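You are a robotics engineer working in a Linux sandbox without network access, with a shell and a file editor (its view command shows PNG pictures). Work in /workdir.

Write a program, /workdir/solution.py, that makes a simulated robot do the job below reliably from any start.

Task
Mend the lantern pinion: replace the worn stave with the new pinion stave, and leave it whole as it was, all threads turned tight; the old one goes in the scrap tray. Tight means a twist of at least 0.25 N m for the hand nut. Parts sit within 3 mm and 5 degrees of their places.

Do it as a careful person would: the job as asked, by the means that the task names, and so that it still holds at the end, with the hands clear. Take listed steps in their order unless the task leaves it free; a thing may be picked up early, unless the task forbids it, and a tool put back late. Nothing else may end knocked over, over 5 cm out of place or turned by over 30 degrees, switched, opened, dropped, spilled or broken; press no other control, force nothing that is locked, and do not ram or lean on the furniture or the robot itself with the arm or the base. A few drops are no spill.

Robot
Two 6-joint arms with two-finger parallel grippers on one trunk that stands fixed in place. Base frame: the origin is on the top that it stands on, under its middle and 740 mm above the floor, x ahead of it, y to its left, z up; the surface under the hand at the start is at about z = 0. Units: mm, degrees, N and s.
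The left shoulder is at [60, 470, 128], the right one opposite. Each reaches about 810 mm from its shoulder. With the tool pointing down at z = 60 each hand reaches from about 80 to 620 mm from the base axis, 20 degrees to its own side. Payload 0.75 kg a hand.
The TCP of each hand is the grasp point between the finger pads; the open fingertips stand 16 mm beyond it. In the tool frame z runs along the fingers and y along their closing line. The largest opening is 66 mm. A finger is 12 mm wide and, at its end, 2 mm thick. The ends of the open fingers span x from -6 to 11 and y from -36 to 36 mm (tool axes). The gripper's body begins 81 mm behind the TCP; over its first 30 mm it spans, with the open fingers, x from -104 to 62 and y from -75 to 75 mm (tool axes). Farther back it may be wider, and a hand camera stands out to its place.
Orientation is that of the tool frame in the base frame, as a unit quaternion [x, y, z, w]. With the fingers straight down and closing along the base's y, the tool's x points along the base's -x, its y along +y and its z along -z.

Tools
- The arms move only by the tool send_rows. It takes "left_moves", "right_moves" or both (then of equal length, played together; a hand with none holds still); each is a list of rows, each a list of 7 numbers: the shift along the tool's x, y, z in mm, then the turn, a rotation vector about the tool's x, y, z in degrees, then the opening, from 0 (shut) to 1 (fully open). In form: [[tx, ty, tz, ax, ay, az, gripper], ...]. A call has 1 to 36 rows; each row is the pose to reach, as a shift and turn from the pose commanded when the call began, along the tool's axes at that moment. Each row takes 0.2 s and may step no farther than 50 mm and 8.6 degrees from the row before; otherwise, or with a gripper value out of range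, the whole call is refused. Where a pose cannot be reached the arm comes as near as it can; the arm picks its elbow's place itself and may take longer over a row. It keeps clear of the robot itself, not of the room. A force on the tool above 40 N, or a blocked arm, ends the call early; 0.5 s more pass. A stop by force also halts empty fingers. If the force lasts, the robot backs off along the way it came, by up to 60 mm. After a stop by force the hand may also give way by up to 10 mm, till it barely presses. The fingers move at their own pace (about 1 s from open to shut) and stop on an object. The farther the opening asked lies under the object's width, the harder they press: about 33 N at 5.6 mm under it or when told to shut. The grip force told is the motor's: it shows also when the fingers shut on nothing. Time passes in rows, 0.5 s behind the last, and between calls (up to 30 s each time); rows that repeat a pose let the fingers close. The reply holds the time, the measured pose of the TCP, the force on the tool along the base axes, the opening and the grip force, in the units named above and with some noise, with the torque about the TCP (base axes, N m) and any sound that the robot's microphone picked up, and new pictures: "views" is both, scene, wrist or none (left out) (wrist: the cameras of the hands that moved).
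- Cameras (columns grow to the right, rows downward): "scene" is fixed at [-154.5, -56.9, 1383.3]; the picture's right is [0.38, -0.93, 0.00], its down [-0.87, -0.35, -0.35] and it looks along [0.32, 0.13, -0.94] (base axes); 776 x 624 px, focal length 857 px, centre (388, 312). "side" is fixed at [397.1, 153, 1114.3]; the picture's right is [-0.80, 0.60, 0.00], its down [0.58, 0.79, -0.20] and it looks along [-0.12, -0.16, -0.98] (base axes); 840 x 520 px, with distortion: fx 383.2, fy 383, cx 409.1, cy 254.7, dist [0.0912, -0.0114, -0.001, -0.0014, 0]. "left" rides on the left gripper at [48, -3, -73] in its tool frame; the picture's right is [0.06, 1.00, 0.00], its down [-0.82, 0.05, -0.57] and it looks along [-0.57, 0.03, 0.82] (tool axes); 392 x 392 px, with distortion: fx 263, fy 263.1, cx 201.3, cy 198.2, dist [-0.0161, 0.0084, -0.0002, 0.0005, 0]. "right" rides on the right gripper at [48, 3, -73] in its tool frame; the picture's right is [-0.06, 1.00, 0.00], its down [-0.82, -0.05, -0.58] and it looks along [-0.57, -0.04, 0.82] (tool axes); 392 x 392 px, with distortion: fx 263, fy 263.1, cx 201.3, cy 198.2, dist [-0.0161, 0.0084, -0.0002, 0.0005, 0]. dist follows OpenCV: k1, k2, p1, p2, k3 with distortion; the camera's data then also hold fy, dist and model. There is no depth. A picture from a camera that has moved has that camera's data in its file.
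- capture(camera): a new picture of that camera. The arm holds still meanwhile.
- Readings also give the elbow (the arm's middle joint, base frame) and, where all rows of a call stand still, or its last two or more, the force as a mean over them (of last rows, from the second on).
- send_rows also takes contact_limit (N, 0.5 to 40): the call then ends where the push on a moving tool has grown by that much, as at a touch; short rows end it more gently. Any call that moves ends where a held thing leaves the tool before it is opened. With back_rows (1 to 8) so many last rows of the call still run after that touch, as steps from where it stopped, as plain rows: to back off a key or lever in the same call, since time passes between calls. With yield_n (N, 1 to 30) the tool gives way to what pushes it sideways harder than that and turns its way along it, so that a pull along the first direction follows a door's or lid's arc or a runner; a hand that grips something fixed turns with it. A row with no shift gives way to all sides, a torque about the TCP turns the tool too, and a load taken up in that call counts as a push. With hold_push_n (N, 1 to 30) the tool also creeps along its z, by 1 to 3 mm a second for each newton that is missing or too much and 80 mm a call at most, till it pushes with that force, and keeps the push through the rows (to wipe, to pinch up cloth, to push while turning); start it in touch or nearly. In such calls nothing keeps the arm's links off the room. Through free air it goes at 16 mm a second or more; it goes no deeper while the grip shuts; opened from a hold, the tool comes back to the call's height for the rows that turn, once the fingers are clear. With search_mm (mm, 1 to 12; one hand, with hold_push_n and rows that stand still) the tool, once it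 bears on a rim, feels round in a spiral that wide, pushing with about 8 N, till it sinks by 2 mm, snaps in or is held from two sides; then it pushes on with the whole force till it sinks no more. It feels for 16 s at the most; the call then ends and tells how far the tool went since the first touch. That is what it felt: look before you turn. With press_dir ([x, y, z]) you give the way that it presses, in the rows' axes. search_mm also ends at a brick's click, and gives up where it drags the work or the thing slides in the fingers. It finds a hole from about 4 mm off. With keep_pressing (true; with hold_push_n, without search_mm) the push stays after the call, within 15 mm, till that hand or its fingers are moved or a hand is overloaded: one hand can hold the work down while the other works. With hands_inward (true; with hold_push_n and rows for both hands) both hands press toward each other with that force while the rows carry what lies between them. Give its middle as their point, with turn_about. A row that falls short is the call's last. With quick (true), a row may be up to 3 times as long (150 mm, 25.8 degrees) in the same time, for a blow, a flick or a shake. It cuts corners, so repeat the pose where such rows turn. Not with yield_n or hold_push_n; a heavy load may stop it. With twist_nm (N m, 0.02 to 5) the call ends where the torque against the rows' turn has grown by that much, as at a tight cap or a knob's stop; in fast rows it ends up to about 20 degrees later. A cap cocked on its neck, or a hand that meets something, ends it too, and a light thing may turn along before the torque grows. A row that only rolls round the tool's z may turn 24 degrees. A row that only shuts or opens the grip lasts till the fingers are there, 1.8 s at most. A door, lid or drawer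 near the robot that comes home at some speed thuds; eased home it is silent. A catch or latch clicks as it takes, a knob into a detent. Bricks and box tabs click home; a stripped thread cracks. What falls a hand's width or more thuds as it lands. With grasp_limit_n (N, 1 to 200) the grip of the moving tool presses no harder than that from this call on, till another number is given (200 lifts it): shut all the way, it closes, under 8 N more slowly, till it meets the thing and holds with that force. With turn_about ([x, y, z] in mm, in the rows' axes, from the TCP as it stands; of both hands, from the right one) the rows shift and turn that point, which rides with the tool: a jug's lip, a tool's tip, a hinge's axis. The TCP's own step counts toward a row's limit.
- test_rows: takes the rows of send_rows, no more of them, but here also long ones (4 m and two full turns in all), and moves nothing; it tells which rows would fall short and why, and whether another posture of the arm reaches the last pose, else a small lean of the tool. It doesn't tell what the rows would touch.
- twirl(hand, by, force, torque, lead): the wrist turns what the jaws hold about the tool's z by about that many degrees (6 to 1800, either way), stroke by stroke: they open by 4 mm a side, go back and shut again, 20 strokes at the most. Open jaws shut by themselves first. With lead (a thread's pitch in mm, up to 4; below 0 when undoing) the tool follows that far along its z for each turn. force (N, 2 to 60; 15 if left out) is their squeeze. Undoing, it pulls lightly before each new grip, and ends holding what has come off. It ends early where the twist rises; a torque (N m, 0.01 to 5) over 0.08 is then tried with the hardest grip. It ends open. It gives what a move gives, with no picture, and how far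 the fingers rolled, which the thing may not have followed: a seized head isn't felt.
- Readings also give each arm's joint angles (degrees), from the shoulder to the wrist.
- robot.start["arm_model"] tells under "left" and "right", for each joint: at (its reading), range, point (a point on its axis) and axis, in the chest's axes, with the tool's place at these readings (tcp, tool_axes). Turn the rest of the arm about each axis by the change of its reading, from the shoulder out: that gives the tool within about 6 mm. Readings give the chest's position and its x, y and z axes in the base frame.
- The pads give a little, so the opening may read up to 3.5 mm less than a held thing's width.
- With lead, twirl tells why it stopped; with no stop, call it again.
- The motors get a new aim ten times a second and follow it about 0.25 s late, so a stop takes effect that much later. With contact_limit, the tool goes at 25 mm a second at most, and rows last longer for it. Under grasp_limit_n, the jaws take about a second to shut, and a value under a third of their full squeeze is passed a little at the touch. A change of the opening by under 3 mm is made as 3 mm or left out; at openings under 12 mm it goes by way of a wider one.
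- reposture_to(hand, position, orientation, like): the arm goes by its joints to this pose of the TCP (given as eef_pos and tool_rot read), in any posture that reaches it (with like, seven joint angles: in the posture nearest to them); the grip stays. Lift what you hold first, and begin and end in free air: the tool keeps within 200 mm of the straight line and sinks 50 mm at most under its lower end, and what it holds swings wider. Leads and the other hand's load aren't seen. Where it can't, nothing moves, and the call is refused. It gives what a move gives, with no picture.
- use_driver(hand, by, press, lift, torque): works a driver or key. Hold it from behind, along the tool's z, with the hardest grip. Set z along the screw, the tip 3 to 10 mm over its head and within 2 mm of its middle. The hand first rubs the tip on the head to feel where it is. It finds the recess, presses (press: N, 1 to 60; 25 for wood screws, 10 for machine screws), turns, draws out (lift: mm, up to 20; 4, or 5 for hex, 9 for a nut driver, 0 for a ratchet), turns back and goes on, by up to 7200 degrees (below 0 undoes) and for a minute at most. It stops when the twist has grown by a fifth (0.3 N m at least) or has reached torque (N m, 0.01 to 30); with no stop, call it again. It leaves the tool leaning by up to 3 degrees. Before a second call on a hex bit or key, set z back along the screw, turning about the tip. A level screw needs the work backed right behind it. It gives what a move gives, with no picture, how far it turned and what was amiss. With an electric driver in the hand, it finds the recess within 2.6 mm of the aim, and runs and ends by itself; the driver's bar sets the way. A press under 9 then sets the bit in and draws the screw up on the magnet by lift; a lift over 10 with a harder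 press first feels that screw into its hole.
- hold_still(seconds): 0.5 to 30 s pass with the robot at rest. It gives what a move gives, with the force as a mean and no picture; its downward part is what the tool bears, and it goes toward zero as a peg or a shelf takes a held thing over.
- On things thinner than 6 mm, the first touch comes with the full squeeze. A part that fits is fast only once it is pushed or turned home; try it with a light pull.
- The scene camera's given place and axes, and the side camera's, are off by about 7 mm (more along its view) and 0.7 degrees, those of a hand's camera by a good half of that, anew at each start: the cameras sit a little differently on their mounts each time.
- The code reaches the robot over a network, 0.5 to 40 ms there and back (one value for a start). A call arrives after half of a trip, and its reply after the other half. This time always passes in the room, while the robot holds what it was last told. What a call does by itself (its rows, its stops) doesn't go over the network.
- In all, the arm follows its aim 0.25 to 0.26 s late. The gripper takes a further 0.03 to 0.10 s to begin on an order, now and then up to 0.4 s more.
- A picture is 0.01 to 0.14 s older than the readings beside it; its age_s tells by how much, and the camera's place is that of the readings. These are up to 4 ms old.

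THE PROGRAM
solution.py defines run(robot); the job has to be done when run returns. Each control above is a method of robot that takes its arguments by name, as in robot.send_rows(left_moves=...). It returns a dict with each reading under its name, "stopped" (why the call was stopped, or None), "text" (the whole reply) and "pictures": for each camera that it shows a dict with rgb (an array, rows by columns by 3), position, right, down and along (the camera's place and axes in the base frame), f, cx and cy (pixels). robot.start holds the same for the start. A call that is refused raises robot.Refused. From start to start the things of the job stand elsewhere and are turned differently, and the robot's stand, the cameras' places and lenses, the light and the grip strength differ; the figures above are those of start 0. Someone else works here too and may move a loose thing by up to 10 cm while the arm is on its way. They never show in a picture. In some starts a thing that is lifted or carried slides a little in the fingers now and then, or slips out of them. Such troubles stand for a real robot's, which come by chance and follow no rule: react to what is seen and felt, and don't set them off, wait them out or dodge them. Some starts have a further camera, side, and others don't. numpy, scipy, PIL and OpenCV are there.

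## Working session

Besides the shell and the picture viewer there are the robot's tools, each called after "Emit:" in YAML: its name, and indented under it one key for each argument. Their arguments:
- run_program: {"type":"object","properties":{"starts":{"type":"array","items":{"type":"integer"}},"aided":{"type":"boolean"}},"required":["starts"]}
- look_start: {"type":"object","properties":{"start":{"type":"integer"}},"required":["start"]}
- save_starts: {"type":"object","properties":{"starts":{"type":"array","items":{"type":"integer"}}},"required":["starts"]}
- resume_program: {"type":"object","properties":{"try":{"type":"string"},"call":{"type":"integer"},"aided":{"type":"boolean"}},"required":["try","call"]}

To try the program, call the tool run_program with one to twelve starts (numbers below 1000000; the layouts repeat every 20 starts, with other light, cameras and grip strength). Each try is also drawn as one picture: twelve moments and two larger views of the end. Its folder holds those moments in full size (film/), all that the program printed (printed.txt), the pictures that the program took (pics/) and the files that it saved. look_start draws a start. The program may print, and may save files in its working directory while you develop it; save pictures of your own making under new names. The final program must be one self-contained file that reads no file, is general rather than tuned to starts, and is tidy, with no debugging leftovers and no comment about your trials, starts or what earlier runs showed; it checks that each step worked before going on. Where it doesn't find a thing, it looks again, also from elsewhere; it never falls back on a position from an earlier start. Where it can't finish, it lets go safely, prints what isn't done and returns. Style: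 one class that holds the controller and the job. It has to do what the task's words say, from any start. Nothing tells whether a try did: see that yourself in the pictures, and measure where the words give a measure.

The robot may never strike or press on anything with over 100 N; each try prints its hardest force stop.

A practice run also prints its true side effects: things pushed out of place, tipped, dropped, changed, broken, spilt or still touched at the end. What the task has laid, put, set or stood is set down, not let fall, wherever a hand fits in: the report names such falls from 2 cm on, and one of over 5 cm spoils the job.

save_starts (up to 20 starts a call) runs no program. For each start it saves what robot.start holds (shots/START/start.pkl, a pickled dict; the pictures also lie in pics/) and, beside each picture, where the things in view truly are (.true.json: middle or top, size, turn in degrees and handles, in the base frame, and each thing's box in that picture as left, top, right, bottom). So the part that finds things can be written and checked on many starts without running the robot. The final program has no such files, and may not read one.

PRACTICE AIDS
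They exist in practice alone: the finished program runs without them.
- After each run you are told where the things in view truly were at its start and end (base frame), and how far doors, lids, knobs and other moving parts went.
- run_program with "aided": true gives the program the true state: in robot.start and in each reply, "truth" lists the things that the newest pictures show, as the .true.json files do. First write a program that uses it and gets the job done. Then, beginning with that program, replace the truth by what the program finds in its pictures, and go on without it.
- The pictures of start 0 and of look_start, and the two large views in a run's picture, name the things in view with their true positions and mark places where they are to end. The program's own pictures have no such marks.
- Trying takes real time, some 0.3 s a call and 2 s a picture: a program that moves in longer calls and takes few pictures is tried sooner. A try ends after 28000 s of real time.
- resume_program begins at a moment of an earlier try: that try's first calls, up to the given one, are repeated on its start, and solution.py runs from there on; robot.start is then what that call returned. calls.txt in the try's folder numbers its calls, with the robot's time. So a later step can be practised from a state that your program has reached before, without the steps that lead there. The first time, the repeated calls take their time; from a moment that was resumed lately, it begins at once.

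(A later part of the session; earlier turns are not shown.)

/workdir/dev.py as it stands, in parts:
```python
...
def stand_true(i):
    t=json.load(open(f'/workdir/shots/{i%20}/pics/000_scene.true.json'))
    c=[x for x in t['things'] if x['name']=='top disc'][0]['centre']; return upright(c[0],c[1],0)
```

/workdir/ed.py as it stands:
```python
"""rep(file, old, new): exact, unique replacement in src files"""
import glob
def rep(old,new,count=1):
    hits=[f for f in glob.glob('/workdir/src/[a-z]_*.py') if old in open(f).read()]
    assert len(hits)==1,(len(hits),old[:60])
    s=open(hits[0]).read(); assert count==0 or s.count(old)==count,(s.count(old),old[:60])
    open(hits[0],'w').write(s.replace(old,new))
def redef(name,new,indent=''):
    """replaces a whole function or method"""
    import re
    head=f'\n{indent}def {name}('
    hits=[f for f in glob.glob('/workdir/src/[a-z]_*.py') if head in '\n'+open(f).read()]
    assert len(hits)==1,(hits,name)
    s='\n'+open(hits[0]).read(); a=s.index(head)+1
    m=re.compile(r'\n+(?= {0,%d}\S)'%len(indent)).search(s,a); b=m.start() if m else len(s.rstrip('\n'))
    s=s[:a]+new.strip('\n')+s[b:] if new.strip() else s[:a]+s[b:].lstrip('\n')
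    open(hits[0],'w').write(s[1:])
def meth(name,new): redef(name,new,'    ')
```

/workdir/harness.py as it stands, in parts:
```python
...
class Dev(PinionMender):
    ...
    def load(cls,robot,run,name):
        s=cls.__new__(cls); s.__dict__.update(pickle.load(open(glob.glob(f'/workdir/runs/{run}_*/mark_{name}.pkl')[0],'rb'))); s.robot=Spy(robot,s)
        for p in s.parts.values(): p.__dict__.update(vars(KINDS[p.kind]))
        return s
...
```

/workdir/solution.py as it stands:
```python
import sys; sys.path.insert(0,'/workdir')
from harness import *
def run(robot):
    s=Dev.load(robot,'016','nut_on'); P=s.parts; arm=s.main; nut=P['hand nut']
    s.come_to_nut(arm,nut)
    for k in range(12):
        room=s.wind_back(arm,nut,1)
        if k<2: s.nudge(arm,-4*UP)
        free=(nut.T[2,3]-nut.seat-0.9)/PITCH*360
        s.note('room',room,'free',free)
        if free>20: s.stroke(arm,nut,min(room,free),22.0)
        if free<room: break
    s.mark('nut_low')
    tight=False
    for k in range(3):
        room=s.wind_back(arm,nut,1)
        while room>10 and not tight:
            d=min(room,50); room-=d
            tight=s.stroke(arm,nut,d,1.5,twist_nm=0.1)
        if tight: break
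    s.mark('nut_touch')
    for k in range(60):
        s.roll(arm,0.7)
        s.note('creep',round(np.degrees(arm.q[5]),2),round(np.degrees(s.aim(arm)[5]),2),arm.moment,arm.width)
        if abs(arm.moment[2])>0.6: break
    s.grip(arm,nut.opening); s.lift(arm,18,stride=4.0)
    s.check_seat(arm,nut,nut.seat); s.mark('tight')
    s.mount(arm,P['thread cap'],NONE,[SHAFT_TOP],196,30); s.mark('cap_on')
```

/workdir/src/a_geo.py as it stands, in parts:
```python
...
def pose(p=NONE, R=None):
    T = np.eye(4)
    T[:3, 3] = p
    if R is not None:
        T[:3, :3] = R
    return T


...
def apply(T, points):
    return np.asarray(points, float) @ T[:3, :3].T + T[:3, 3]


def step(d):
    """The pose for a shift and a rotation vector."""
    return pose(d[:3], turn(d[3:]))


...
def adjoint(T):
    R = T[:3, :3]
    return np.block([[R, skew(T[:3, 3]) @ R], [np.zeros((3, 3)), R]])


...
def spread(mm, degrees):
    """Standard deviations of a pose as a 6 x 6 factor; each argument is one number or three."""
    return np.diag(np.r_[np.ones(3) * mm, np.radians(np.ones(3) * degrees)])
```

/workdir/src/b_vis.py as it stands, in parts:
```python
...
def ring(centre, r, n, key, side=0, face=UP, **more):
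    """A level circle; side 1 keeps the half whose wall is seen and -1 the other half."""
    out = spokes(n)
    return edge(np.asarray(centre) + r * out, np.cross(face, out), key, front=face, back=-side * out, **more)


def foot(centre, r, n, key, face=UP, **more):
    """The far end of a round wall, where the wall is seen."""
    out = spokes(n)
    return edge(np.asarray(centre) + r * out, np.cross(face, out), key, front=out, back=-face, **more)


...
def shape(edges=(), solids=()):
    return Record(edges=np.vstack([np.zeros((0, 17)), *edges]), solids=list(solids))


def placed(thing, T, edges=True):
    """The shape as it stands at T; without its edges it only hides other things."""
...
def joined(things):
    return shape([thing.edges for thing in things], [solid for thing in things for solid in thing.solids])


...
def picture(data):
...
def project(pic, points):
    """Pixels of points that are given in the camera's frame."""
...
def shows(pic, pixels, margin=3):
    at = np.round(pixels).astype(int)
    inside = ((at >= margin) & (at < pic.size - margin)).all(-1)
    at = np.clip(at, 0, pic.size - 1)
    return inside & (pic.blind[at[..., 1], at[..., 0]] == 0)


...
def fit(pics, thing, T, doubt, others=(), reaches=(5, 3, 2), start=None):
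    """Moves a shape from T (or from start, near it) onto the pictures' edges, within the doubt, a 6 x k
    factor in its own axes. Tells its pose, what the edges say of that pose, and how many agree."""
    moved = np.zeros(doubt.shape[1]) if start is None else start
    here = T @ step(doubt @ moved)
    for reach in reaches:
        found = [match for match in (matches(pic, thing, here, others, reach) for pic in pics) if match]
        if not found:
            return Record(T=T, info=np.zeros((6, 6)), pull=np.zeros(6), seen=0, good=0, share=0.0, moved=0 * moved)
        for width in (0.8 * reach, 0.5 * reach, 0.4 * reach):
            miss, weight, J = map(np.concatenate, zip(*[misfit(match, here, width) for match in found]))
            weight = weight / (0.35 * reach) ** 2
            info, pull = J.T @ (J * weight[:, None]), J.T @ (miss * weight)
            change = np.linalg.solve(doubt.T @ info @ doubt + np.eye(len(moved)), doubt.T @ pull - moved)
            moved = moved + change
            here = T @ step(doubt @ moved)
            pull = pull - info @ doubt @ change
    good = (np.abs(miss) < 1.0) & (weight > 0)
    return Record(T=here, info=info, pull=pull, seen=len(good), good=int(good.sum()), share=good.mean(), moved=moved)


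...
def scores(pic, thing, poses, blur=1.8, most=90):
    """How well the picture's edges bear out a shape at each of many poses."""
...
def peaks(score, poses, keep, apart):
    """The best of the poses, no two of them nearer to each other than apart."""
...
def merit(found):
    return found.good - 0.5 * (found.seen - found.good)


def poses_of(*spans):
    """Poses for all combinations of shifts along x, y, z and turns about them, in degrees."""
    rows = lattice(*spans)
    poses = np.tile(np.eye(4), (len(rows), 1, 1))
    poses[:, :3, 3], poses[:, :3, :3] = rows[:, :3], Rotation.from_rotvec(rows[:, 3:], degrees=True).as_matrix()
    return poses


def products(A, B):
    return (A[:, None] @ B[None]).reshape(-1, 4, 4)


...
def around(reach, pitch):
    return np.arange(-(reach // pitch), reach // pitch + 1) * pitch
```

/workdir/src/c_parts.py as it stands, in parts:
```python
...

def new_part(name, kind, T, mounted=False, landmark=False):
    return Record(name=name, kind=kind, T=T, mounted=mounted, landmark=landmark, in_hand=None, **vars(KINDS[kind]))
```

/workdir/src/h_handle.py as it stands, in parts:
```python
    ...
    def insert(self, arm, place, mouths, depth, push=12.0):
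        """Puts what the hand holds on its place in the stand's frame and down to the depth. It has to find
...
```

View /workdir/view/m.png

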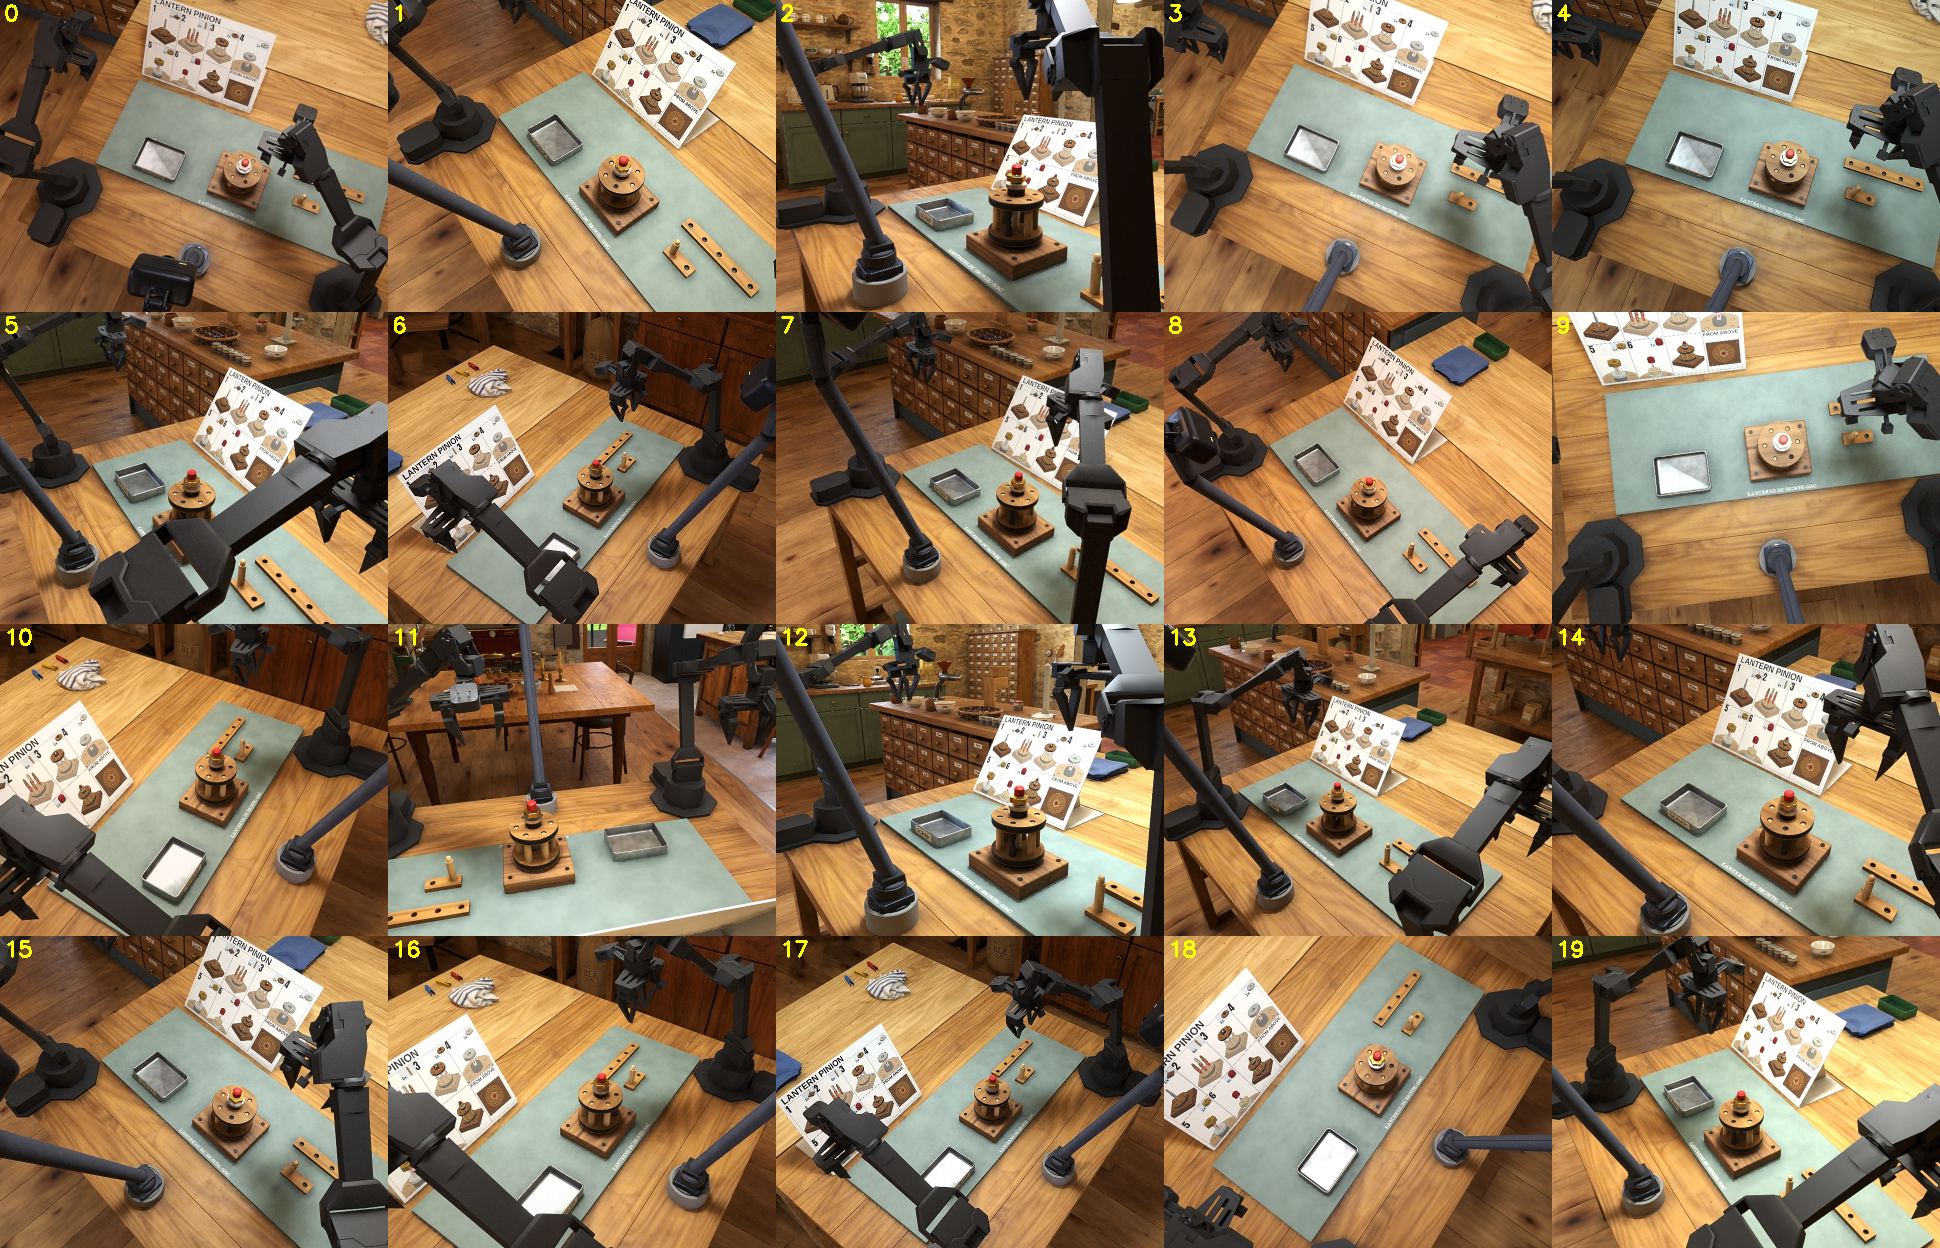

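```bash
cd /workdir; cat > /tmp/e.py <<'EOF'
import sys; sys.path.insert(0,'/workdir')
from ed import *
rep("good=0, share=0.0, moved=0 * moved)","good=0, share=0.0, moved=0 * moved, start=T)")
rep("share=good.mean(), moved=moved)","share=good.mean(), moved=moved, start=T)")
rep('''def new_part(''','''STACK = ("cap", "nut", "washer", "disc")
PINION = joined([STAND, *[placed(KINDS[kind].shape, pose(UP * KINDS[kind].seat), kind != "nut") for kind in STACK],
                 *[placed(STAVE, pose(socket)) for socket in SOCKETS]])
# What of the pinion looks the same however it is turned.
ROUND = shape([ring(UP * 149.5, 57.8, 40, LIGHT, side=1), ring(UP * 150, 57.9, 40, WARM, side=-1), foot(UP * 135, 57.8, 32, DARK),
               ring(UP * 176, 22, 20, ANY), placed(CAP, pose(UP * KINDS["cap"].seat)).edges[::2]])


def find_pinion(pic, doubt):
    """Where the whole pinion stands on its board, by a picture whose camera is off by the doubt (a factor
    in its own axes): the pose and its level variance, or None."""
    whole = joined([PINION, BOARD])
    places = poses_of(np.arange(120, 640, 5), around(540, 5), 0, 0, 0, 0)
    places = places[shows(pic, project(pic, apply(inv(pic.eye), places[:, :3, 3] + UP * 150)), 10)]
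    if not len(places):
        return None
    places = peaks(scores(pic, ROUND, places, 2.0), places, 6, 25.0)
    poses = products(places, poses_of(around(4, 4), around(4, 4), 0, 0, 0, np.arange(0, 360, 4)))
    best = None
    for T in peaks(scores(pic, whole, poses, 2.5, 200), poses, 8, 5.0):
        loose = np.c_[spread(50, 10)[:, [0, 1, 5]], adjoint(inv(T) @ pic.eye) @ doubt]
        found = fit([pic], whole, T, loose, reaches=(7, 5, 3, 2))
        if best is None or merit(found) > merit(best):
            best, place = found, T @ step(loose[:, :3] @ found.moved[:3])
            variance = 2500 * np.trace(np.linalg.inv(loose.T @ found.info @ loose + np.eye(9))[:2, :2])
    pic.about = best  # DEV
    return (place, variance) if best.good > 150 and best.share > 0.45 else None


def new_part(''')
EOF
python3 /tmp/e.py; cat > t9.py <<'EOF'
from dev import *
ims=[]
for i in range(20):
    st=pickle.load(open(f'/workdir/shots/{i}/start.pkl','rb')); tr=stand_true(i)
    for c in('scene','side'):
        pic=picture(st['pictures'][c]); t=time.time(); r=find_pinion(pic,spread([6,6,12],0.6)); f=pic.about
        print(i,c,f.good,f.seen,round(f.share,2),r and (gap(tr,r[0])[[0,1,5]]*[1,1,57.3],round(r[1]**.5,1)),gap(tr,f.T)[[0,1,5]]*[1,1,57.3],round(time.time()-t,1))
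EOF
python3 t9.py
```

```text
0 scene 543 726 0.75 (array([-5.54, -4.35,  0.01]), np.float64(10.0)) [-2.78  4.17 -0.02] 3.4
0 side 627 776 0.81 (array([-7.56,  0.79, -0.07]), np.float64(9.1)) [ 5.59  3.72 -0.08] 3.4
1 scene 642 703 0.91 (array([-7.84,  4.64,  0.35]), np.float64(10.6)) [ 1.19 -0.58  0.37] 2.5
1 side 606 711 0.85 (array([ 0.36, -2.68, -0.03]), np.float64(9.6)) [-4.54  2.51 -0.03] 2.4
2 scene 525 656 0.8 (array([2.25, 0.24, 0.16]), np.float64(14.8)) [3.92 0.84 0.16] 2.2
2 side 497 714 0.7 (array([-3.16, -3.52, -0.08]), np.float64(9.1)) [-7.44 -1.35 -0.09] 2.5
3 scene 548 719 0.76 (array([ 0.11, -6.92, -1.02]), np.float64(9.0)) [ 4.76 -9.99 -1.02] 2.4
3 side 635 773 0.82 (array([-3.28, -3.07, -0.37]), np.float64(9.2)) [ 8.19 -4.9  -0.38] 2.8
4 scene 606 714 0.85 (array([ 2.96, -7.21,  0.41]), np.float64(9.4)) [ 16.42 -12.62   0.42] 2.4
4 side 637 758 0.84 (array([1.71, 1.03, 0.24]), np.float64(10.1)) [5.95 0.01 0.24] 2.5
5 scene 509 731 0.7 (array([ 3.62,  6.09, -0.25]), np.float64(13.1)) [ 4.1   9.98 -0.25] 2.3
5 side 605 724 0.84 (array([0.13, 2.32, 0.32]), np.float64(9.2)) [ 2.81 13.91  0.32] 2.7
6 scene 679 730 0.93 (array([-5.38, -5.17,  0.21]), np.float64(13.9)) [ 9.52 -7.57  0.18] 2.5
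6 side 507 721 0.7 (array([-2.89, -3.23,  0.07]), np.float64(9.1)) [-3.32 -4.52  0.07] 2.6
7 scene 597 743 0.8 (array([ 6.91, -5.08, -0.34]), np.float64(14.3)) [12.66 -9.99 -0.32] 2.4
7 side 533 729 0.73 (array([0.11, 2.97, 0.17]), np.float64(9.4)) [-5.82  3.57  0.17] 3.1
8 scene 592 714 0.83 (array([  8.02, -12.59,  -0.88]), np.float64(12.0)) [ 10.56 -13.    -0.91] 3.0
8 side 620 727 0.85 (array([ 0.25, -1.56, -0.06]), np.float64(9.3)) [-0.29 -1.32 -0.06] 2.5
9 scene 523 711 0.74 (array([-0.2 ,  1.61,  0.21]), np.float64(8.8)) [8.58 0.24 0.2 ] 2.7
9 side 659 727 0.91 (array([3.16, 2.9 , 0.39]), np.float64(12.7)) [4.9  9.42 0.38] 3.0
10 scene 669 727 0.92 (array([ 8.21, -5.49,  0.34]), np.float64(12.4)) [10.58 -9.62  0.34] 2.4
10 side 579 733 0.79 (array([-3.57, -7.42, -0.11]), np.float64(10.2)) [ 0.87 -9.48 -0.1 ] 2.6
11 scene 634 725 0.87 (array([12.52, -2.19, -0.25]), np.float64(12.9)) [27.17  6.94 -0.24] 2.2
11 side 507 716 0.71 (array([0.94, 1.64, 0.07]), np.float64(8.8)) [-1.82  9.64  0.05] 4.0
12 scene 628 695 0.9 (array([ 6.57,  3.53, -0.01]), np.float64(14.4)) [12.98  0.22  0.  ] 2.7
12 side 618 719 0.86 (array([-1.32, -4.59, -0.15]), np.float64(9.5)) [ 8.05 -4.89 -0.14] 3.1
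13 scene 595 740 0.8 (array([ 0.27, -6.15, -0.4 ]), np.float64(14.2)) [16.62  9.65 -0.4 ] 2.9
13 side 588 716 0.82 (array([-5.41, -2.95,  0.29]), np.float64(9.1)) [-0.41  0.68  0.28] 2.4
14 scene 612 685 0.89 (array([-10.3 ,  -6.18,   0.14]), np.float64(11.9)) [-2.69  1.23  0.14] 2.8
14 side 547 731 0.75 (array([-3.07,  2.45,  0.36]), np.float64(9.7)) [-2.17 12.45  0.33] 2.6
15 scene 573 698 0.82 (array([ 6.27, -6.93, -0.71]), np.float64(10.2)) [ 7.59 -4.43 -0.69] 2.5
15 side 580 696 0.83 (array([-4.87,  2.03, -0.1 ]), np.float64(9.4)) [-10.59   4.17  -0.08] 2.2
16 scene 665 720 0.92 (array([9.25, 2.58, 0.22]), np.float64(12.4)) [21.82  0.07  0.21] 3.0
16 side 501 722 0.69 (array([-0.61,  0.05,  0.28]), np.float64(9.2)) [ 2.51 -2.12  0.28] 2.9
17 scene 680 732 0.93 (array([-7.52,  7.82, -0.16]), np.float64(13.1)) [-14.8    3.5   -0.15] 2.7
17 side 635 753 0.84 (array([ 1.55, -4.13, -0.24]), np.float64(8.8)) [10.77 -9.73 -0.25] 3.1
18 scene 648 715 0.91 (array([ 7.04, -5.71,  0.87]), np.float64(9.6)) [7.62 0.82 0.86] 2.5
18 side 634 753 0.84 (array([-1.55, -4.96, -0.15]), np.float64(9.2)) [ 1.95 -9.06 -0.15] 2.5
19 scene 596 741 0.8 (array([4.19, 0.09, 0.  ]), np.float64(13.1)) [ 6.41  5.76 -0.  ] 2.7
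19 side 607 726 0.84 (array([-0.75, -1.69,  0.34]), np.float64(9.2)) [ -0.93 -11.57   0.35] 3.5
```

```bash
cd /workdir; for r in 016 017; do ls -l --time-style=full-iso runs/${r}_start0/ov/*.jpg | awk '{print $7,$9}' | sed 's/runs.*ov.//' | awk 'NR%12==1' | cut -c1-8,19-; ls runs/${r}_start0/ov/*look.jpg | wc -l; ls -l --time-style=full-iso runs/${r}_start0/solution.py runs/${r}_start0/film.png | awk '{print $7,$9}'; done; du -sh runs; df -h /workdir | tail -1
```

```text
23:50:47 0002_001_look.jpg
23:51:38 0040_013_look.jpg
23:52:52 0088_025_part.jpg
23:54:35 0124_037_part.jpg
23:56:01 0148_049_part.jpg
23:57:51 0201_061_look.jpg
00:00:45 0301_073_look.jpg
00:02:59 0389_085_look.jpg
00:04:37 0460_097_look.jpg
00:05:34 0507_109_look.jpg
00:07:05 0587_121_look.jpg
00:07:58 0623_133_look.jpg
00:09:35 0693_145_held.jpg
00:10:44 0744_157_part.jpg
00:11:35 0784_169_held.jpg
97
00:00:00.000000000 runs/016_start0/film.png
23:50:41.275060919 runs/016_start0/solution.py
00:34:50 0824_178_look.jpg
00:36:08 0857_190_look.jpg
00:37:37 0879_202_look.jpg
00:38:50 0904_214_look.jpg
00:42:38 0975_226_look.jpg
00:45:00 1045_238_look.jpg
32
00:00:00.000000000 runs/017_start0/film.png
00:14:39.492266782 runs/017_start0/solution.py
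682M	runs
/dev/vda        252G  2.2G   79G   3% /
```

```bash
cd /workdir; cat > solution.py <<'EOF'
import time
def run(robot):
    t=time.time(); print('begin',time.strftime('%H:%M:%S'))
    robot.hold_still(seconds=10); print('hold 10',time.time()-t); t=time.time()
    for k in range(10): robot.send_rows(left_moves=[[0,0,-1,0,0,0,1]],views='none')
    print('10 calls',time.time()-t); t=time.time()
    r=robot.send_rows(left_moves=[[0,0,0,0,0,0,1]],views='wrist'); print('pic',time.time()-t); t=time.time()
    r=robot.capture(camera='right'); print('capture',time.time()-t, [k for k in r if k!='truth'], r['text'])
    print('end',time.strftime('%H:%M:%S'))
EOF
```

```text
(no output)
```

Emit:
run_program:
  starts: [1,2,3,4,5,6]
  aided: true

```text
start 1: the program ran to its end; ended at 19 s after 13 calls; force stops 0; side effects: none; picture: runs/018_start1/film.png
truly, at the start (base frame, mm): pinion stave middle [300.0, -245.0, 55.0], turned -90.0 degrees; pinion stave middle [290.0, -81.0, 104.0], turned -90.0 degrees; pinion stave middle [326.0, -61.0, 104.0], turned -90.0 degrees; pinion stave middle [326.0, -20.0, 104.0], turned -90.0 degrees; pinion stave middle [290.0, 1.0, 104.0], turned -90.0 degrees; pinion stave middle [254.0, -20.0, 104.0], turned -90.0 degrees; top disc middle [290.0, -40.0, 151.0], turned -90.0 degrees; thick washer middle [290.0, -40.0, 172.0], turned -90.0 degrees; hand nut middle [290.0, -40.0, 185.0], turned -90.0 degrees; thread cap middle [290.0, -40.0, 206.0], turned -90.0 degrees; worn stave middle [254.0, -61.0, 104.0], turned -90.0 degrees; scrap tray top [260.0, 230.0, 16.0], turned -90.0 degrees; scrap tray middle [260.0, 230.0, 28.0], turned -90.0 degrees
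truly, at the end (base frame, mm): pinion stave middle [300.0, -245.0, 55.0], turned -90.0 degrees; pinion stave middle [290.0, -81.0, 104.0], turned -90.0 degrees; pinion stave middle [326.0, -61.0, 104.0], turned -90.0 degrees; pinion stave middle [326.0, -20.0, 104.0], turned -90.0 degrees; pinion stave middle [290.0, 1.0, 104.0], turned -90.0 degrees; pinion stave middle [254.0, -20.0, 104.0], turned -90.0 degrees; top disc middle [290.0, -40.0, 151.0], turned -90.0 degrees; thick washer middle [290.0, -40.0, 172.0], turned -90.0 degrees; hand nut middle [290.0, -40.0, 185.0], turned -90.0 degrees; thread cap middle [290.0, -40.0, 206.0], turned -90.0 degrees; worn stave middle [254.0, -61.0, 104.0], turned -90.0 degrees; scrap tray top [260.0, 230.0, 16.0], turned -90.0 degrees; scrap tray middle [260.0, 230.0, 28.0], turned -90.0 degrees
begin 00:52:32
hold 10 7.587181091308594
10 calls 7.939773321151733
pic 1.4457159042358398
capture 0.7121484279632568 ['stopped', 'text', 'taken', 'pictures'] taken
end 00:52:50

start 2: the program ran to its end; ended at 19 s after 13 calls; force stops 0; side effects: none; picture: runs/018_start2/film.png
truly, at the start (base frame, mm): pinion stave middle [300.0, -245.0, 55.0], turned -90.0 degrees; pinion stave middle [290.0, -81.0, 104.0], turned -90.0 degrees; pinion stave middle [326.0, -61.0, 104.0], turned -90.0 degrees; pinion stave middle [326.0, -20.0, 104.0], turned -90.0 degrees; pinion stave middle [290.0, 1.0, 104.0], turned -90.0 degrees; pinion stave middle [254.0, -20.0, 104.0], turned -90.0 degrees; top disc middle [290.0, -40.0, 151.0], turned -90.0 degrees; thick washer middle [290.0, -40.0, 172.0], turned -90.0 degrees; hand nut middle [290.0, -40.0, 185.0], turned -90.0 degrees; thread cap middle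 [290.0, -40.0, 206.0], turned -90.0 degrees; worn stave middle [254.0, -61.0, 104.0], turned -90.0 degrees; scrap tray top [260.0, 230.0, 16.0], turned -90.0 degrees; pinion stand middle [290.0, -40.0, 109.0], turned -90.0 degrees; pinion repair board middle [345.0, -40.0, 12.0], turned -90.0 degrees; scrap tray middle [260.0, 230.0, 28.0], turned -90.0 degrees
truly, at the end (base frame, mm): pinion stave middle [300.0, -245.0, 55.0], turned -90.0 degrees; pinion stave middle [290.0, -81.0, 104.0], turned -90.0 degrees; pinion stave middle [326.0, -61.0, 104.0], turned -90.0 degrees; pinion stave middle [326.0, -20.0, 104.0], turned -90.0 degrees; pinion stave middle [290.0, 1.0, 104.0], turned -90.0 degrees; pinion stave middle [254.0, -20.0, 104.0], turned -90.0 degrees; top disc middle [290.0, -40.0, 151.0], turned -90.0 degrees; thick washer middle [290.0, -40.0, 172.0], turned -90.0 degrees; hand nut middle [290.0, -40.0, 185.0], turned -90.0 degrees; thread cap middle [290.0, -40.0, 206.0], turned -90.0 degrees; worn stave middle [254.0, -61.0, 104.0], turned -90.0 degrees; scrap tray top [260.0, 230.0, 16.0], turned -90.0 degrees; pinion stand middle [290.0, -40.0, 109.0], turned -90.0 degrees; pinion repair board middle [345.0, -40.0, 12.0], turned -90.0 degrees; scrap tray middle [260.0, 230.0, 28.0], turned -90.0 degrees
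begin 00:52:35
hold 10 7.792838096618652
10 calls 8.436564445495605
pic 1.7813293933868408
capture 0.8375024795532227 ['stopped', 'text', 'taken', 'pictures'] taken
end 00:52:54

start 3: the program ran to its end; ended at 19 s after 13 calls; force stops 0; side effects: none; picture: runs/018_start3/film.png
truly, at the start (base frame, mm): pinion stave middle [300.0, -245.0, 55.0], turned -90.0 degrees; pinion stave middle [290.0, -81.0, 104.0], turned -90.0 degrees; pinion stave middle [326.0, -60.0, 104.0], turned -90.0 degrees; pinion stave middle [326.0, -19.0, 104.0], turned -90.0 degrees; pinion stave middle [290.0, 1.0, 104.0], turned -90.0 degrees; pinion stave middle [255.0, -19.0, 104.0], turned -90.0 degrees; top disc middle [290.0, -40.0, 151.0], turned -90.0 degrees; thick washer middle [290.0, -40.0, 172.0], turned -90.0 degrees; hand nut middle [290.0, -40.0, 185.0], turned -90.0 degrees; thread cap middle [290.0, -40.0, 206.0], turned -90.0 degrees; worn stave middle [255.0, -60.0, 104.0], turned -90.0 degrees; scrap tray top [260.0, 230.0, 16.0], turned -90.0 degrees; pinion stand middle [290.0, -40.0, 109.0], turned -90.0 degrees; pinion repair board middle [345.0, -40.0, 12.0], turned -90.0 degrees; scrap tray middle [260.0, 230.0, 28.0], turned -90.0 degrees
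truly, at the end (base frame, mm): pinion stave middle [300.0, -245.0, 55.0], turned -90.0 degrees; pinion stave middle [290.0, -81.0, 104.0], turned -90.0 degrees; pinion stave middle [326.0, -60.0, 104.0], turned -90.0 degrees; pinion stave middle [326.0, -19.0, 104.0], turned -90.0 degrees; pinion stave middle [290.0, 1.0, 104.0], turned -90.0 degrees; pinion stave middle [255.0, -19.0, 104.0], turned -90.0 degrees; top disc middle [290.0, -40.0, 151.0], turned -90.0 degrees; thick washer middle [290.0, -40.0, 172.0], turned -90.0 degrees; hand nut middle [290.0, -40.0, 185.0], turned -90.0 degrees; thread cap middle [290.0, -40.0, 206.0], turned -90.0 degrees; worn stave middle [255.0, -60.0, 104.0], turned -90.0 degrees; scrap tray top [260.0, 230.0, 16.0], turned -90.0 degrees; pinion stand middle [290.0, -40.0, 109.0], turned -90.0 degrees; pinion repair board middle [345.0, -40.0, 12.0], turned -90.0 degrees; scrap tray middle [260.0, 230.0, 28.0], turned -90.0 degrees
begin 00:53:09
hold 10 6.265204668045044
10 calls 6.703431844711304
pic 1.1549713611602783
capture 0.5946674346923828 ['stopped', 'text', 'taken', 'pictures'] taken
end 00:53:24

start 4: the program ran to its end; ended at 19 s after 13 calls; force stops 0; side effects: none; picture: runs/018_start4/film.png
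truly, at the start (base frame, mm): pinion stave middle [300.0, -245.0, 55.0], turned -90.0 degrees; pinion stave middle [290.0, -81.0, 104.0], turned -90.0 degrees; pinion stave middle [326.0, -60.0, 104.0], turned -90.0 degrees; pinion stave middle [326.0, -19.0, 104.0], turned -90.0 degrees; pinion stave middle [290.0, 1.0, 104.0], turned -90.0 degrees; pinion stave middle [255.0, -19.0, 104.0], turned -90.0 degrees; top disc middle [290.0, -40.0, 151.0], turned -90.0 degrees; thick washer middle [290.0, -40.0, 172.0], turned -90.0 degrees; hand nut middle [290.0, -40.0, 185.0], turned -90.0 degrees; thread cap middle [290.0, -40.0, 206.0], turned -90.0 degrees; worn stave middle [255.0, -60.0, 104.0], turned -90.0 degrees; scrap tray top [260.0, 230.0, 16.0], turned -90.0 degrees; pinion stand middle [290.0, -40.0, 109.0], turned -90.0 degrees; pinion repair board middle [345.0, -40.0, 12.0], turned -90.0 degrees; scrap tray middle [260.0, 230.0, 28.0], turned -90.0 degrees
truly, at the end (base frame, mm): pinion stave middle [300.0, -245.0, 55.0], turned -90.0 degrees; pinion stave middle [290.0, -81.0, 104.0], turned -90.0 degrees; pinion stave middle [326.0, -60.0, 104.0], turned -90.0 degrees; pinion stave middle [326.0, -19.0, 104.0], turned -90.0 degrees; pinion stave middle [290.0, 1.0, 104.0], turned -90.0 degrees; pinion stave middle [255.0, -19.0, 104.0], turned -90.0 degrees; top disc middle [290.0, -40.0, 151.0], turned -90.0 degrees; thick washer middle [290.0, -40.0, 172.0], turned -90.0 degrees; hand nut middle [290.0, -40.0, 185.0], turned -90.0 degrees; thread cap middle [290.0, -40.0, 206.0], turned -90.0 degrees; worn stave middle [255.0, -60.0, 104.0], turned -90.0 degrees; scrap tray top [260.0, 230.0, 16.0], turned -90.0 degrees; pinion stand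 middle [290.0, -40.0, 109.0], turned -90.0 degrees; pinion repair board middle [345.0, -40.0, 12.0], turned -90.0 degrees; scrap tray middle [260.0, 230.0, 28.0], turned -90.0 degrees
begin 00:52:33
hold 10 7.632219314575195
10 calls 8.43318510055542
pic 1.3787429332733154
capture 0.8493773937225342 ['stopped', 'text', 'taken', 'pictures'] taken
end 00:52:52

start 5: the program ran to its end; ended at 19 s after 13 calls; force stops 0; side effects: none; picture: runs/018_start5/film.png
truly, at the start (base frame, mm): pinion stave middle [300.0, -245.0, 55.0], turned -90.0 degrees; pinion stave middle [290.0, -81.0, 104.0], turned -90.0 degrees; pinion stave middle [326.0, -61.0, 104.0], turned -90.0 degrees; pinion stave middle [326.0, -20.0, 104.0], turned -90.0 degrees; pinion stave middle [290.0, 1.0, 104.0], turned -90.0 degrees; pinion stave middle [254.0, -20.0, 104.0], turned -90.0 degrees; top disc middle [290.0, -40.0, 151.0], turned -90.0 degrees; thick washer middle [290.0, -40.0, 172.0], turned -90.0 degrees; hand nut middle [290.0, -40.0, 185.0], turned -90.0 degrees; thread cap middle [290.0, -40.0, 206.0], turned -90.0 degrees; worn stave middle [254.0, -61.0, 104.0], turned -90.0 degrees; scrap tray top [260.0, 230.0, 16.0], turned -90.0 degrees; scrap tray middle [260.0, 230.0, 28.0], turned -90.0 degrees
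truly, at the end (base frame, mm): pinion stave middle [300.0, -245.0, 55.0], turned -90.0 degrees; pinion stave middle [290.0, -81.0, 104.0], turned -90.0 degrees; pinion stave middle [326.0, -61.0, 104.0], turned -90.0 degrees; pinion stave middle [326.0, -20.0, 104.0], turned -90.0 degrees; pinion stave middle [290.0, 1.0, 104.0], turned -90.0 degrees; pinion stave middle [254.0, -20.0, 104.0], turned -90.0 degrees; top disc middle [290.0, -40.0, 151.0], turned -90.0 degrees; thick washer middle [290.0, -40.0, 172.0], turned -90.0 degrees; hand nut middle [290.0, -40.0, 185.0], turned -90.0 degrees; thread cap middle [290.0, -40.0, 206.0], turned -90.0 degrees; worn stave middle [254.0, -61.0, 104.0], turned -90.0 degrees; scrap tray top [260.0, 230.0, 16.0], turned -90.0 degrees; scrap tray middle [260.0, 230.0, 28.0], turned -90.0 degrees
begin 00:52:34
hold 10 7.364579677581787
10 calls 8.193593502044678
pic 1.2898459434509277
capture 0.8170382976531982 ['stopped', 'text', 'taken', 'pictures'] taken
end 00:52:52

start 6: the program ran to its end; ended at 19 s after 13 calls; force stops 0; side effects: none; picture: runs/018_start6/film.png
truly, at the start (base frame, mm): pinion stave middle [300.0, -245.0, 55.0], turned -90.0 degrees; pinion stave middle [290.0, -81.0, 104.0], turned -90.0 degrees; pinion stave middle [326.0, -60.0, 104.0], turned -90.0 degrees; pinion stave middle [326.0, -19.0, 104.0], turned -90.0 degrees; pinion stave middle [290.0, 1.0, 104.0], turned -90.0 degrees; pinion stave middle [255.0, -19.0, 104.0], turned -90.0 degrees; top disc middle [290.0, -40.0, 151.0], turned -90.0 degrees; thick washer middle [290.0, -40.0, 172.0], turned -90.0 degrees; hand nut middle [290.0, -40.0, 185.0], turned -90.0 degrees; thread cap middle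 [290.0, -40.0, 206.0], turned -90.0 degrees; worn stave middle [255.0, -60.0, 104.0], turned -90.0 degrees; scrap tray top [260.0, 230.0, 16.0], turned -90.0 degrees; pinion stand middle [290.0, -40.0, 109.0], turned -90.0 degrees; pinion repair board middle [345.0, -40.0, 12.0], turned -90.0 degrees; scrap tray middle [260.0, 230.0, 28.0], turned -90.0 degrees
truly, at the end (base frame, mm): pinion stave middle [300.0, -245.0, 55.0], turned -90.0 degrees; pinion stave middle [290.0, -81.0, 104.0], turned -90.0 degrees; pinion stave middle [326.0, -60.0, 104.0], turned -90.0 degrees; pinion stave middle [326.0, -19.0, 104.0], turned -90.0 degrees; pinion stave middle [290.0, 1.0, 104.0], turned -90.0 degrees; pinion stave middle [255.0, -19.0, 104.0], turned -90.0 degrees; top disc middle [290.0, -40.0, 151.0], turned -90.0 degrees; thick washer middle [290.0, -40.0, 172.0], turned -90.0 degrees; hand nut middle [290.0, -40.0, 185.0], turned -90.0 degrees; thread cap middle [290.0, -40.0, 206.0], turned -90.0 degrees; worn stave middle [255.0, -60.0, 104.0], turned -90.0 degrees; scrap tray top [260.0, 230.0, 16.0], turned -90.0 degrees; pinion stand middle [290.0, -40.0, 109.0], turned -90.0 degrees; pinion repair board middle [345.0, -40.0, 12.0], turned -90.0 degrees; scrap tray middle [260.0, 230.0, 28.0], turned -90.0 degrees
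begin 00:53:09
hold 10 6.3744237422943115
10 calls 6.216007947921753
pic 1.0358002185821533
capture 0.5323176383972168 ['stopped', 'text', 'taken', 'pictures'] taken
end 00:53:23
```

```bash
cd /workdir; grep "  lag" runs/016_start0/log.txt runs/017_start0/log.txt -h | cut -c1-200; grep -n "^\[38[0-9] \|^\[39[0-4] " runs/016_start0/log.txt | cut -c1-220
```

```text
[1 5s]   lag [ 0.3 -0.7 -4.9] [ 0.34  0.55  0.19 -0.67 -0.    0.2 ] [ 0.15  0.75  0.5  -0.   -0.45  0.07]
[3 8s]   lag [ 1.6 -0.8 -2.1] [ 0.02  0.4  -0.16 -0.37  0.03  0.08] [ 0.15  0.75 -0.5  -0.3  -0.45  0.3 ]
[5 11s]   lag [-1.  -0.1 -0.5] [ 0.13  0.07 -0.02  0.05  0.15  0.29] [ 0.12 -0.75  0.5   0.12 -0.45  0.18]
[7 14s]   lag [-0.1  1.1  0. ] [ 0.13 -0.13 -0.01 -0.68  0.4   0.5 ] [ 0.04 -0.73  0.5  -0.3  -0.45  0.3 ]
[9 18s]   lag [-1.1  0.1 -1.4] [ 0.25 -0.17  0.44 -0.11 -0.38  0.14] [ 0.15 -0.75  0.5   0.08 -0.45 -0.3 ]
[11 22s]   lag [-0.8 -0.7 -0.6] [-0.04 -0.12  0.21  0.17  0.04  0.13] [-0.1   0.75 -0.5   0.18 -0.45 -0.18]
[13 25s]   lag [ 2.5 -1.4  0.8] [-0.39 -0.21  0.08 -0.28 -0.18 -0.35] [ 0.   -0.75  0.5  -0.07 -0.45 -0.08]
[15 28s]   lag [-1.2  0.5  1.7] [-0.02 -0.24 -0.13  0.79  0.23 -0.45] [ 0.09 -0.75  0.5   0.24 -0.45 -0.03]
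[17 33s]   lag [-0.9  1.  -4. ] [ 0.17  0.62 -0.27 -0.05  0.46 -0.05] [-0.15  0.75 -0.5   0.25  0.45 -0.3 ]
[41 60s]   lag [ 0.7  0.2 -0.2] [ 0.08 -0.    0.11 -0.42 -0.37  0.6 ] [-0.    0.75  0.5   0.03 -0.45 -0.04]
[71 87s]   lag [ -4.  -10.4   6.6] [-0.16 -5.01  6.78 -0.02 -4.42  0.05] [ 0.14  0.75 -0.5  -0.21  0.45  0.25]
[169 236s]   lag [-0.1 -2.2 -3.1] [-0.04 -1.13  2.37 -0.16 -1.95 -0.17] [ 0.15 -0.75  0.5  -0.3  -0.45  0.3 ]
[200 268s]   lag [-3.7  3.   1.8] [-0.01 -0.72  0.76  1.64 -0.49 -0.88] [-0.15  0.35  0.5   0.3  -0.45 -0.3 ]
[232 298s]   lag [ 1.2 -1.1  0.1] [ 0.02 -0.18  0.26 -0.51 -0.21  0.04] [ 0.15  0.75 -0.5  -0.3  -0.45  0.3 ]
[268 335s]   lag [-1.2  2.  -2.2] [-0.07  0.3  -0.02  1.12  0.11 -0.73] [-0.15  0.71  0.45  0.3  -0.45 -0.3 ]
[302 367s]   lag [-0.4 -0.2 -2.3] [ 0.25  0.04  0.35 -0.54 -0.22 -0.01] [ 0.15  0.75 -0.5  -0.13 -0.26  0.28]
[354 412s]   lag [-1.9 -1.8 -3.5] [-0.05  0.08  0.49  0.13  0.    0.34] [-0.    0.71  0.5  -0.02 -0.45  0.05]
[388 440s]   lag [-1.5 -0.  -1.3] [-0.07  0.04  0.15  0.59  0.06 -0.49] [-0.14  0.75 -0.5   0.3   0.45 -0.3 ]
[390 445s]   lag [-10.2 -11.3 -12. ] [ 1.68 -4.64  7.28 -2.02 -5.76  1.16] [ 0.15 -0.75  0.5   0.15  0.45 -0.17]
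[392 448s]   lag [-4.1 -5.1 -4. ] [ 0.99 -2.07  2.2  -0.98 -1.23  1.02] [-0.15 -0.75  0.5   0.3   0.4  -0.3 ]
[394 453s]   lag [ 0.5 -0.2 -0.1] [ 0.06  0.46 -0.61 -0.43  0.51  0.13] [ 0.15  0.75 -0.5  -0.3   0.45  0.3 ]
[429 489s]   lag [ 1.   0.3 -0.7] [-0.72 -0.14  0.28  0.78 -0.46 -0.84] [-0.08  0.75  0.5   0.11 -0.45 -0.06]
[431 494s]   lag [ 2.1 -0.4 -0.2] [-0.07  0.29 -0.34 -0.39  0.1  -0.38] [ 0.15  0.75 -0.5  -0.3   0.45 -0.3 ]
[461 518s]   lag [0.5 2.4 0.2] [ 0.13  0.11 -0.07 -0.01 -0.53  0.54] [-0.15  0.75 -0.49 -0.3  -0.45  0.3 ]
[494 547s]   lag [ 0.8  1.5 -0.6] [ 0.15 -0.13  0.36 -0.94  0.14  0.67] [ 0.15 -0.75  0.5  -0.3  -0.45  0.3 ]
[496 553s]   lag [ 0.9 -1.  -1.2] [ 0.03 -0.02  0.25 -0.51 -0.2   0.24] [ 0.15  0.75 -0.5  -0.13 -0.45  0.25]
[550 600s]   lag [ 0.4  2.  -1.7] [-0.68 -1.12  2.67  2.58 -4.22 -1.68] [-0.15  0.75 -0.5  -0.3  -0.45  0.3 ]
[588 632s]   lag [-0.2 -1.2  0.4] [-0.18  0.3  -0.21  0.78  0.49 -0.5 ] [-0.15  0.75 -0.5   0.3   0.45 -0.3 ]
[590 639s]   lag [-0.1  0.8 -8.7] [ 0.16  0.14  1.41 -0.27 -1.1   0.31] [ 0.15 -0.75  0.5  -0.3  -0.45  0.3 ]
[662 704s]   lag [-0.7  2.2  0.3] [-0.56 -0.45  0.76  2.56 -1.15 -1.73] [-0.15  0.71  0.47  0.3  -0.45 -0.3 ]
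[694 730s]   lag [ 0.1  0.5 -4.5] [-0.02  0.46  0.23 -0.01 -0.22  0.18] [ 0.14 -0.41  0.26 -0.29 -0.28  0.27]
[696 738s]   lag [ 0.4 -0.3 -0.4] [ 0.13  0.14 -0.17 -0.47  0.24 -0.24] [ 0.15  0.75 -0.5  -0.3  -0.44  0.3 ]
[745 781s]   lag [-3.6  1.1 -2.5] [ 0.01 -0.26  0.94  0.96 -0.7  -0.76] [-0.15  0.75  0.5   0.3  -0.45 -0.3 ]
[780 809s]   lag [-1.4  0.8  1.5] [ 0.08 -0.48  0.26 -0.14 -0.04 -0.05] [-0.02  0.22 -0.25  0.04  0.14 -0.06]
[782 817s]   lag [ 2.4  0.5 -4.7] [ 0.04  0.59 -0.03 -0.64 -0.07  0.27] [ 0.15  0.75 -0.5  -0.3  -0.44  0.3 ]
[823 852s]   lag [ 0.  -0.6  1.2] [ 0.13  0.38 -0.86 -0.41  0.93 -0.03] [ 0.11  0.75 -0.5  -0.21  0.45 -0.29]
[946 1030s]   lag [0.5 1.2 0.9] [ 0.   -0.12  0.02  0.05 -0.4  -0.28] [-0.01  0.75  0.5   0.   -0.45  0.  ]
[976 1054s]   lag [ 0.3 -0.6  3.8] [-0.07 -0.17 -0.46  0.02  0.52  0.25] [ 0.04  0.08  0.23 -0.02 -0.25  0.01]
[978 1062s]   lag [ 1.5 -1.9 -1.3] [-0.24  0.    0.19 -0.07  0.14  0.2 ] [ 0.15  0.75 -0.5  -0.11 -0.24  0.27]
470:[380 433s]   steer [-0.9  1.4 12.7] [ 0.8 -0.8  0.2] [-9.4 -8.6 -3.8] [-0.34 -2.53  4.8   0.29 -5.6  -0.7 ]
471:[381 433s]   steer [ 0.   0.6 11.7] [ 0.9 -0.8  0.3] [-4.3 -5.3 -3.4] [-0.19 -1.96  4.55  0.06 -5.26 -0.39]
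472:[382 434s]   steer [-0.1  0.4 11.4] [ 0.9 -0.8  0.2] [ 6.7  5.6 -2.8] [-0.14 -1.28  4.29 -0.04 -5.08 -0.32]
473:[383 435s]   steer [-0.3 -1.5  8.2] [ 0.3 -0.5  0.3] [14.5 12.6 -0.8] [-0.06 -0.99  4.16  0.14 -5.33 -0.26]
474:[384 436s]   steer [ 0.4 -0.9  5.2] [ 0.2 -0.5  0.3] [ 5.8  6.5 -5.9] [-0.04 -1.01  4.59  0.21 -5.72 -0.31]
475:[385 436s]   steer [2.2 0.7 2.5] [ 0.6 -0.8  0.2] [-0.5 -0.2 -8.4] [-0.02 -1.1   5.1   0.22 -5.68 -0.33]
476:[386 437s]   steer [ 1.5  0.8 -3.8] [ 0.3 -0.4  0.2] [ 2.   2.9 -7.1] [-0.1  -1.45  5.41  0.4  -5.81 -0.47]
477:[387 438s] look right 13 13 moved [0. 0. 0.] strain 1.3
478:[387 438s] part top disc 190 195 [-0.4 -1.3  0.9] [-0.1  0.1  0.2] [ 442.  -130.6   12.9]
480:[387 438s] MARK disc_off call 387
481:[387 438s] route left [235.  76. 250.] (0, 1) [0. 0. 0.] [40. 40.]
482:[388 440s]   lag [-1.5 -0.  -1.3] [-0.07  0.04  0.15  0.59  0.06 -0.49] [-0.14  0.75 -0.5   0.3   0.45 -0.3 ]
483:[389 441s] look left 577 640 moved [ 0.54  0.45 -0.24] strain 1.7
484:[389 441s] route right [ 227. -158.  250.] (0, 1) [0. 0. 0.] [21. 40.]
485:[390 445s]   lag [-10.2 -11.3 -12. ] [ 1.68 -4.64  7.28 -2.02 -5.76  1.16] [ 0.15 -0.75  0.5   0.15  0.45 -0.17]
486:[391 446s] look right 479 540 moved [-0.28  0.26 -0.06] strain 1.4
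487:[391 446s] shades [1.01 1.08 1.21 0.25 1.02 0.95]
488:[391 446s] route right [ 179. -247.  230.] (0, 1) [0. 0. 0.] [40. 40.]
489:[392 448s]   lag [-4.1 -5.1 -4. ] [ 0.99 -2.07  2.2  -0.98 -1.23  1.02] [-0.15 -0.75  0.5   0.3   0.4  -0.3 ]
490:[393 448s] look right 442 519 moved [ 0.12 -0.06 -0.15] strain 1.1
491:[393 448s] chosen left [248. -64. 136.] yaw 0 lean 45 cost room ease [ 3.5  8.  29.2]
492:[393 448s] route left [248. -64. 181.] (0, 1) [0. 0. 0.] [40. 19.]
493:[394 453s]   lag [ 0.5 -0.2 -0.1] [ 0.06  0.46 -0.61 -0.43  0.51  0.13] [ 0.15  0.75 -0.5  -0.3   0.45  0.3 ]
```

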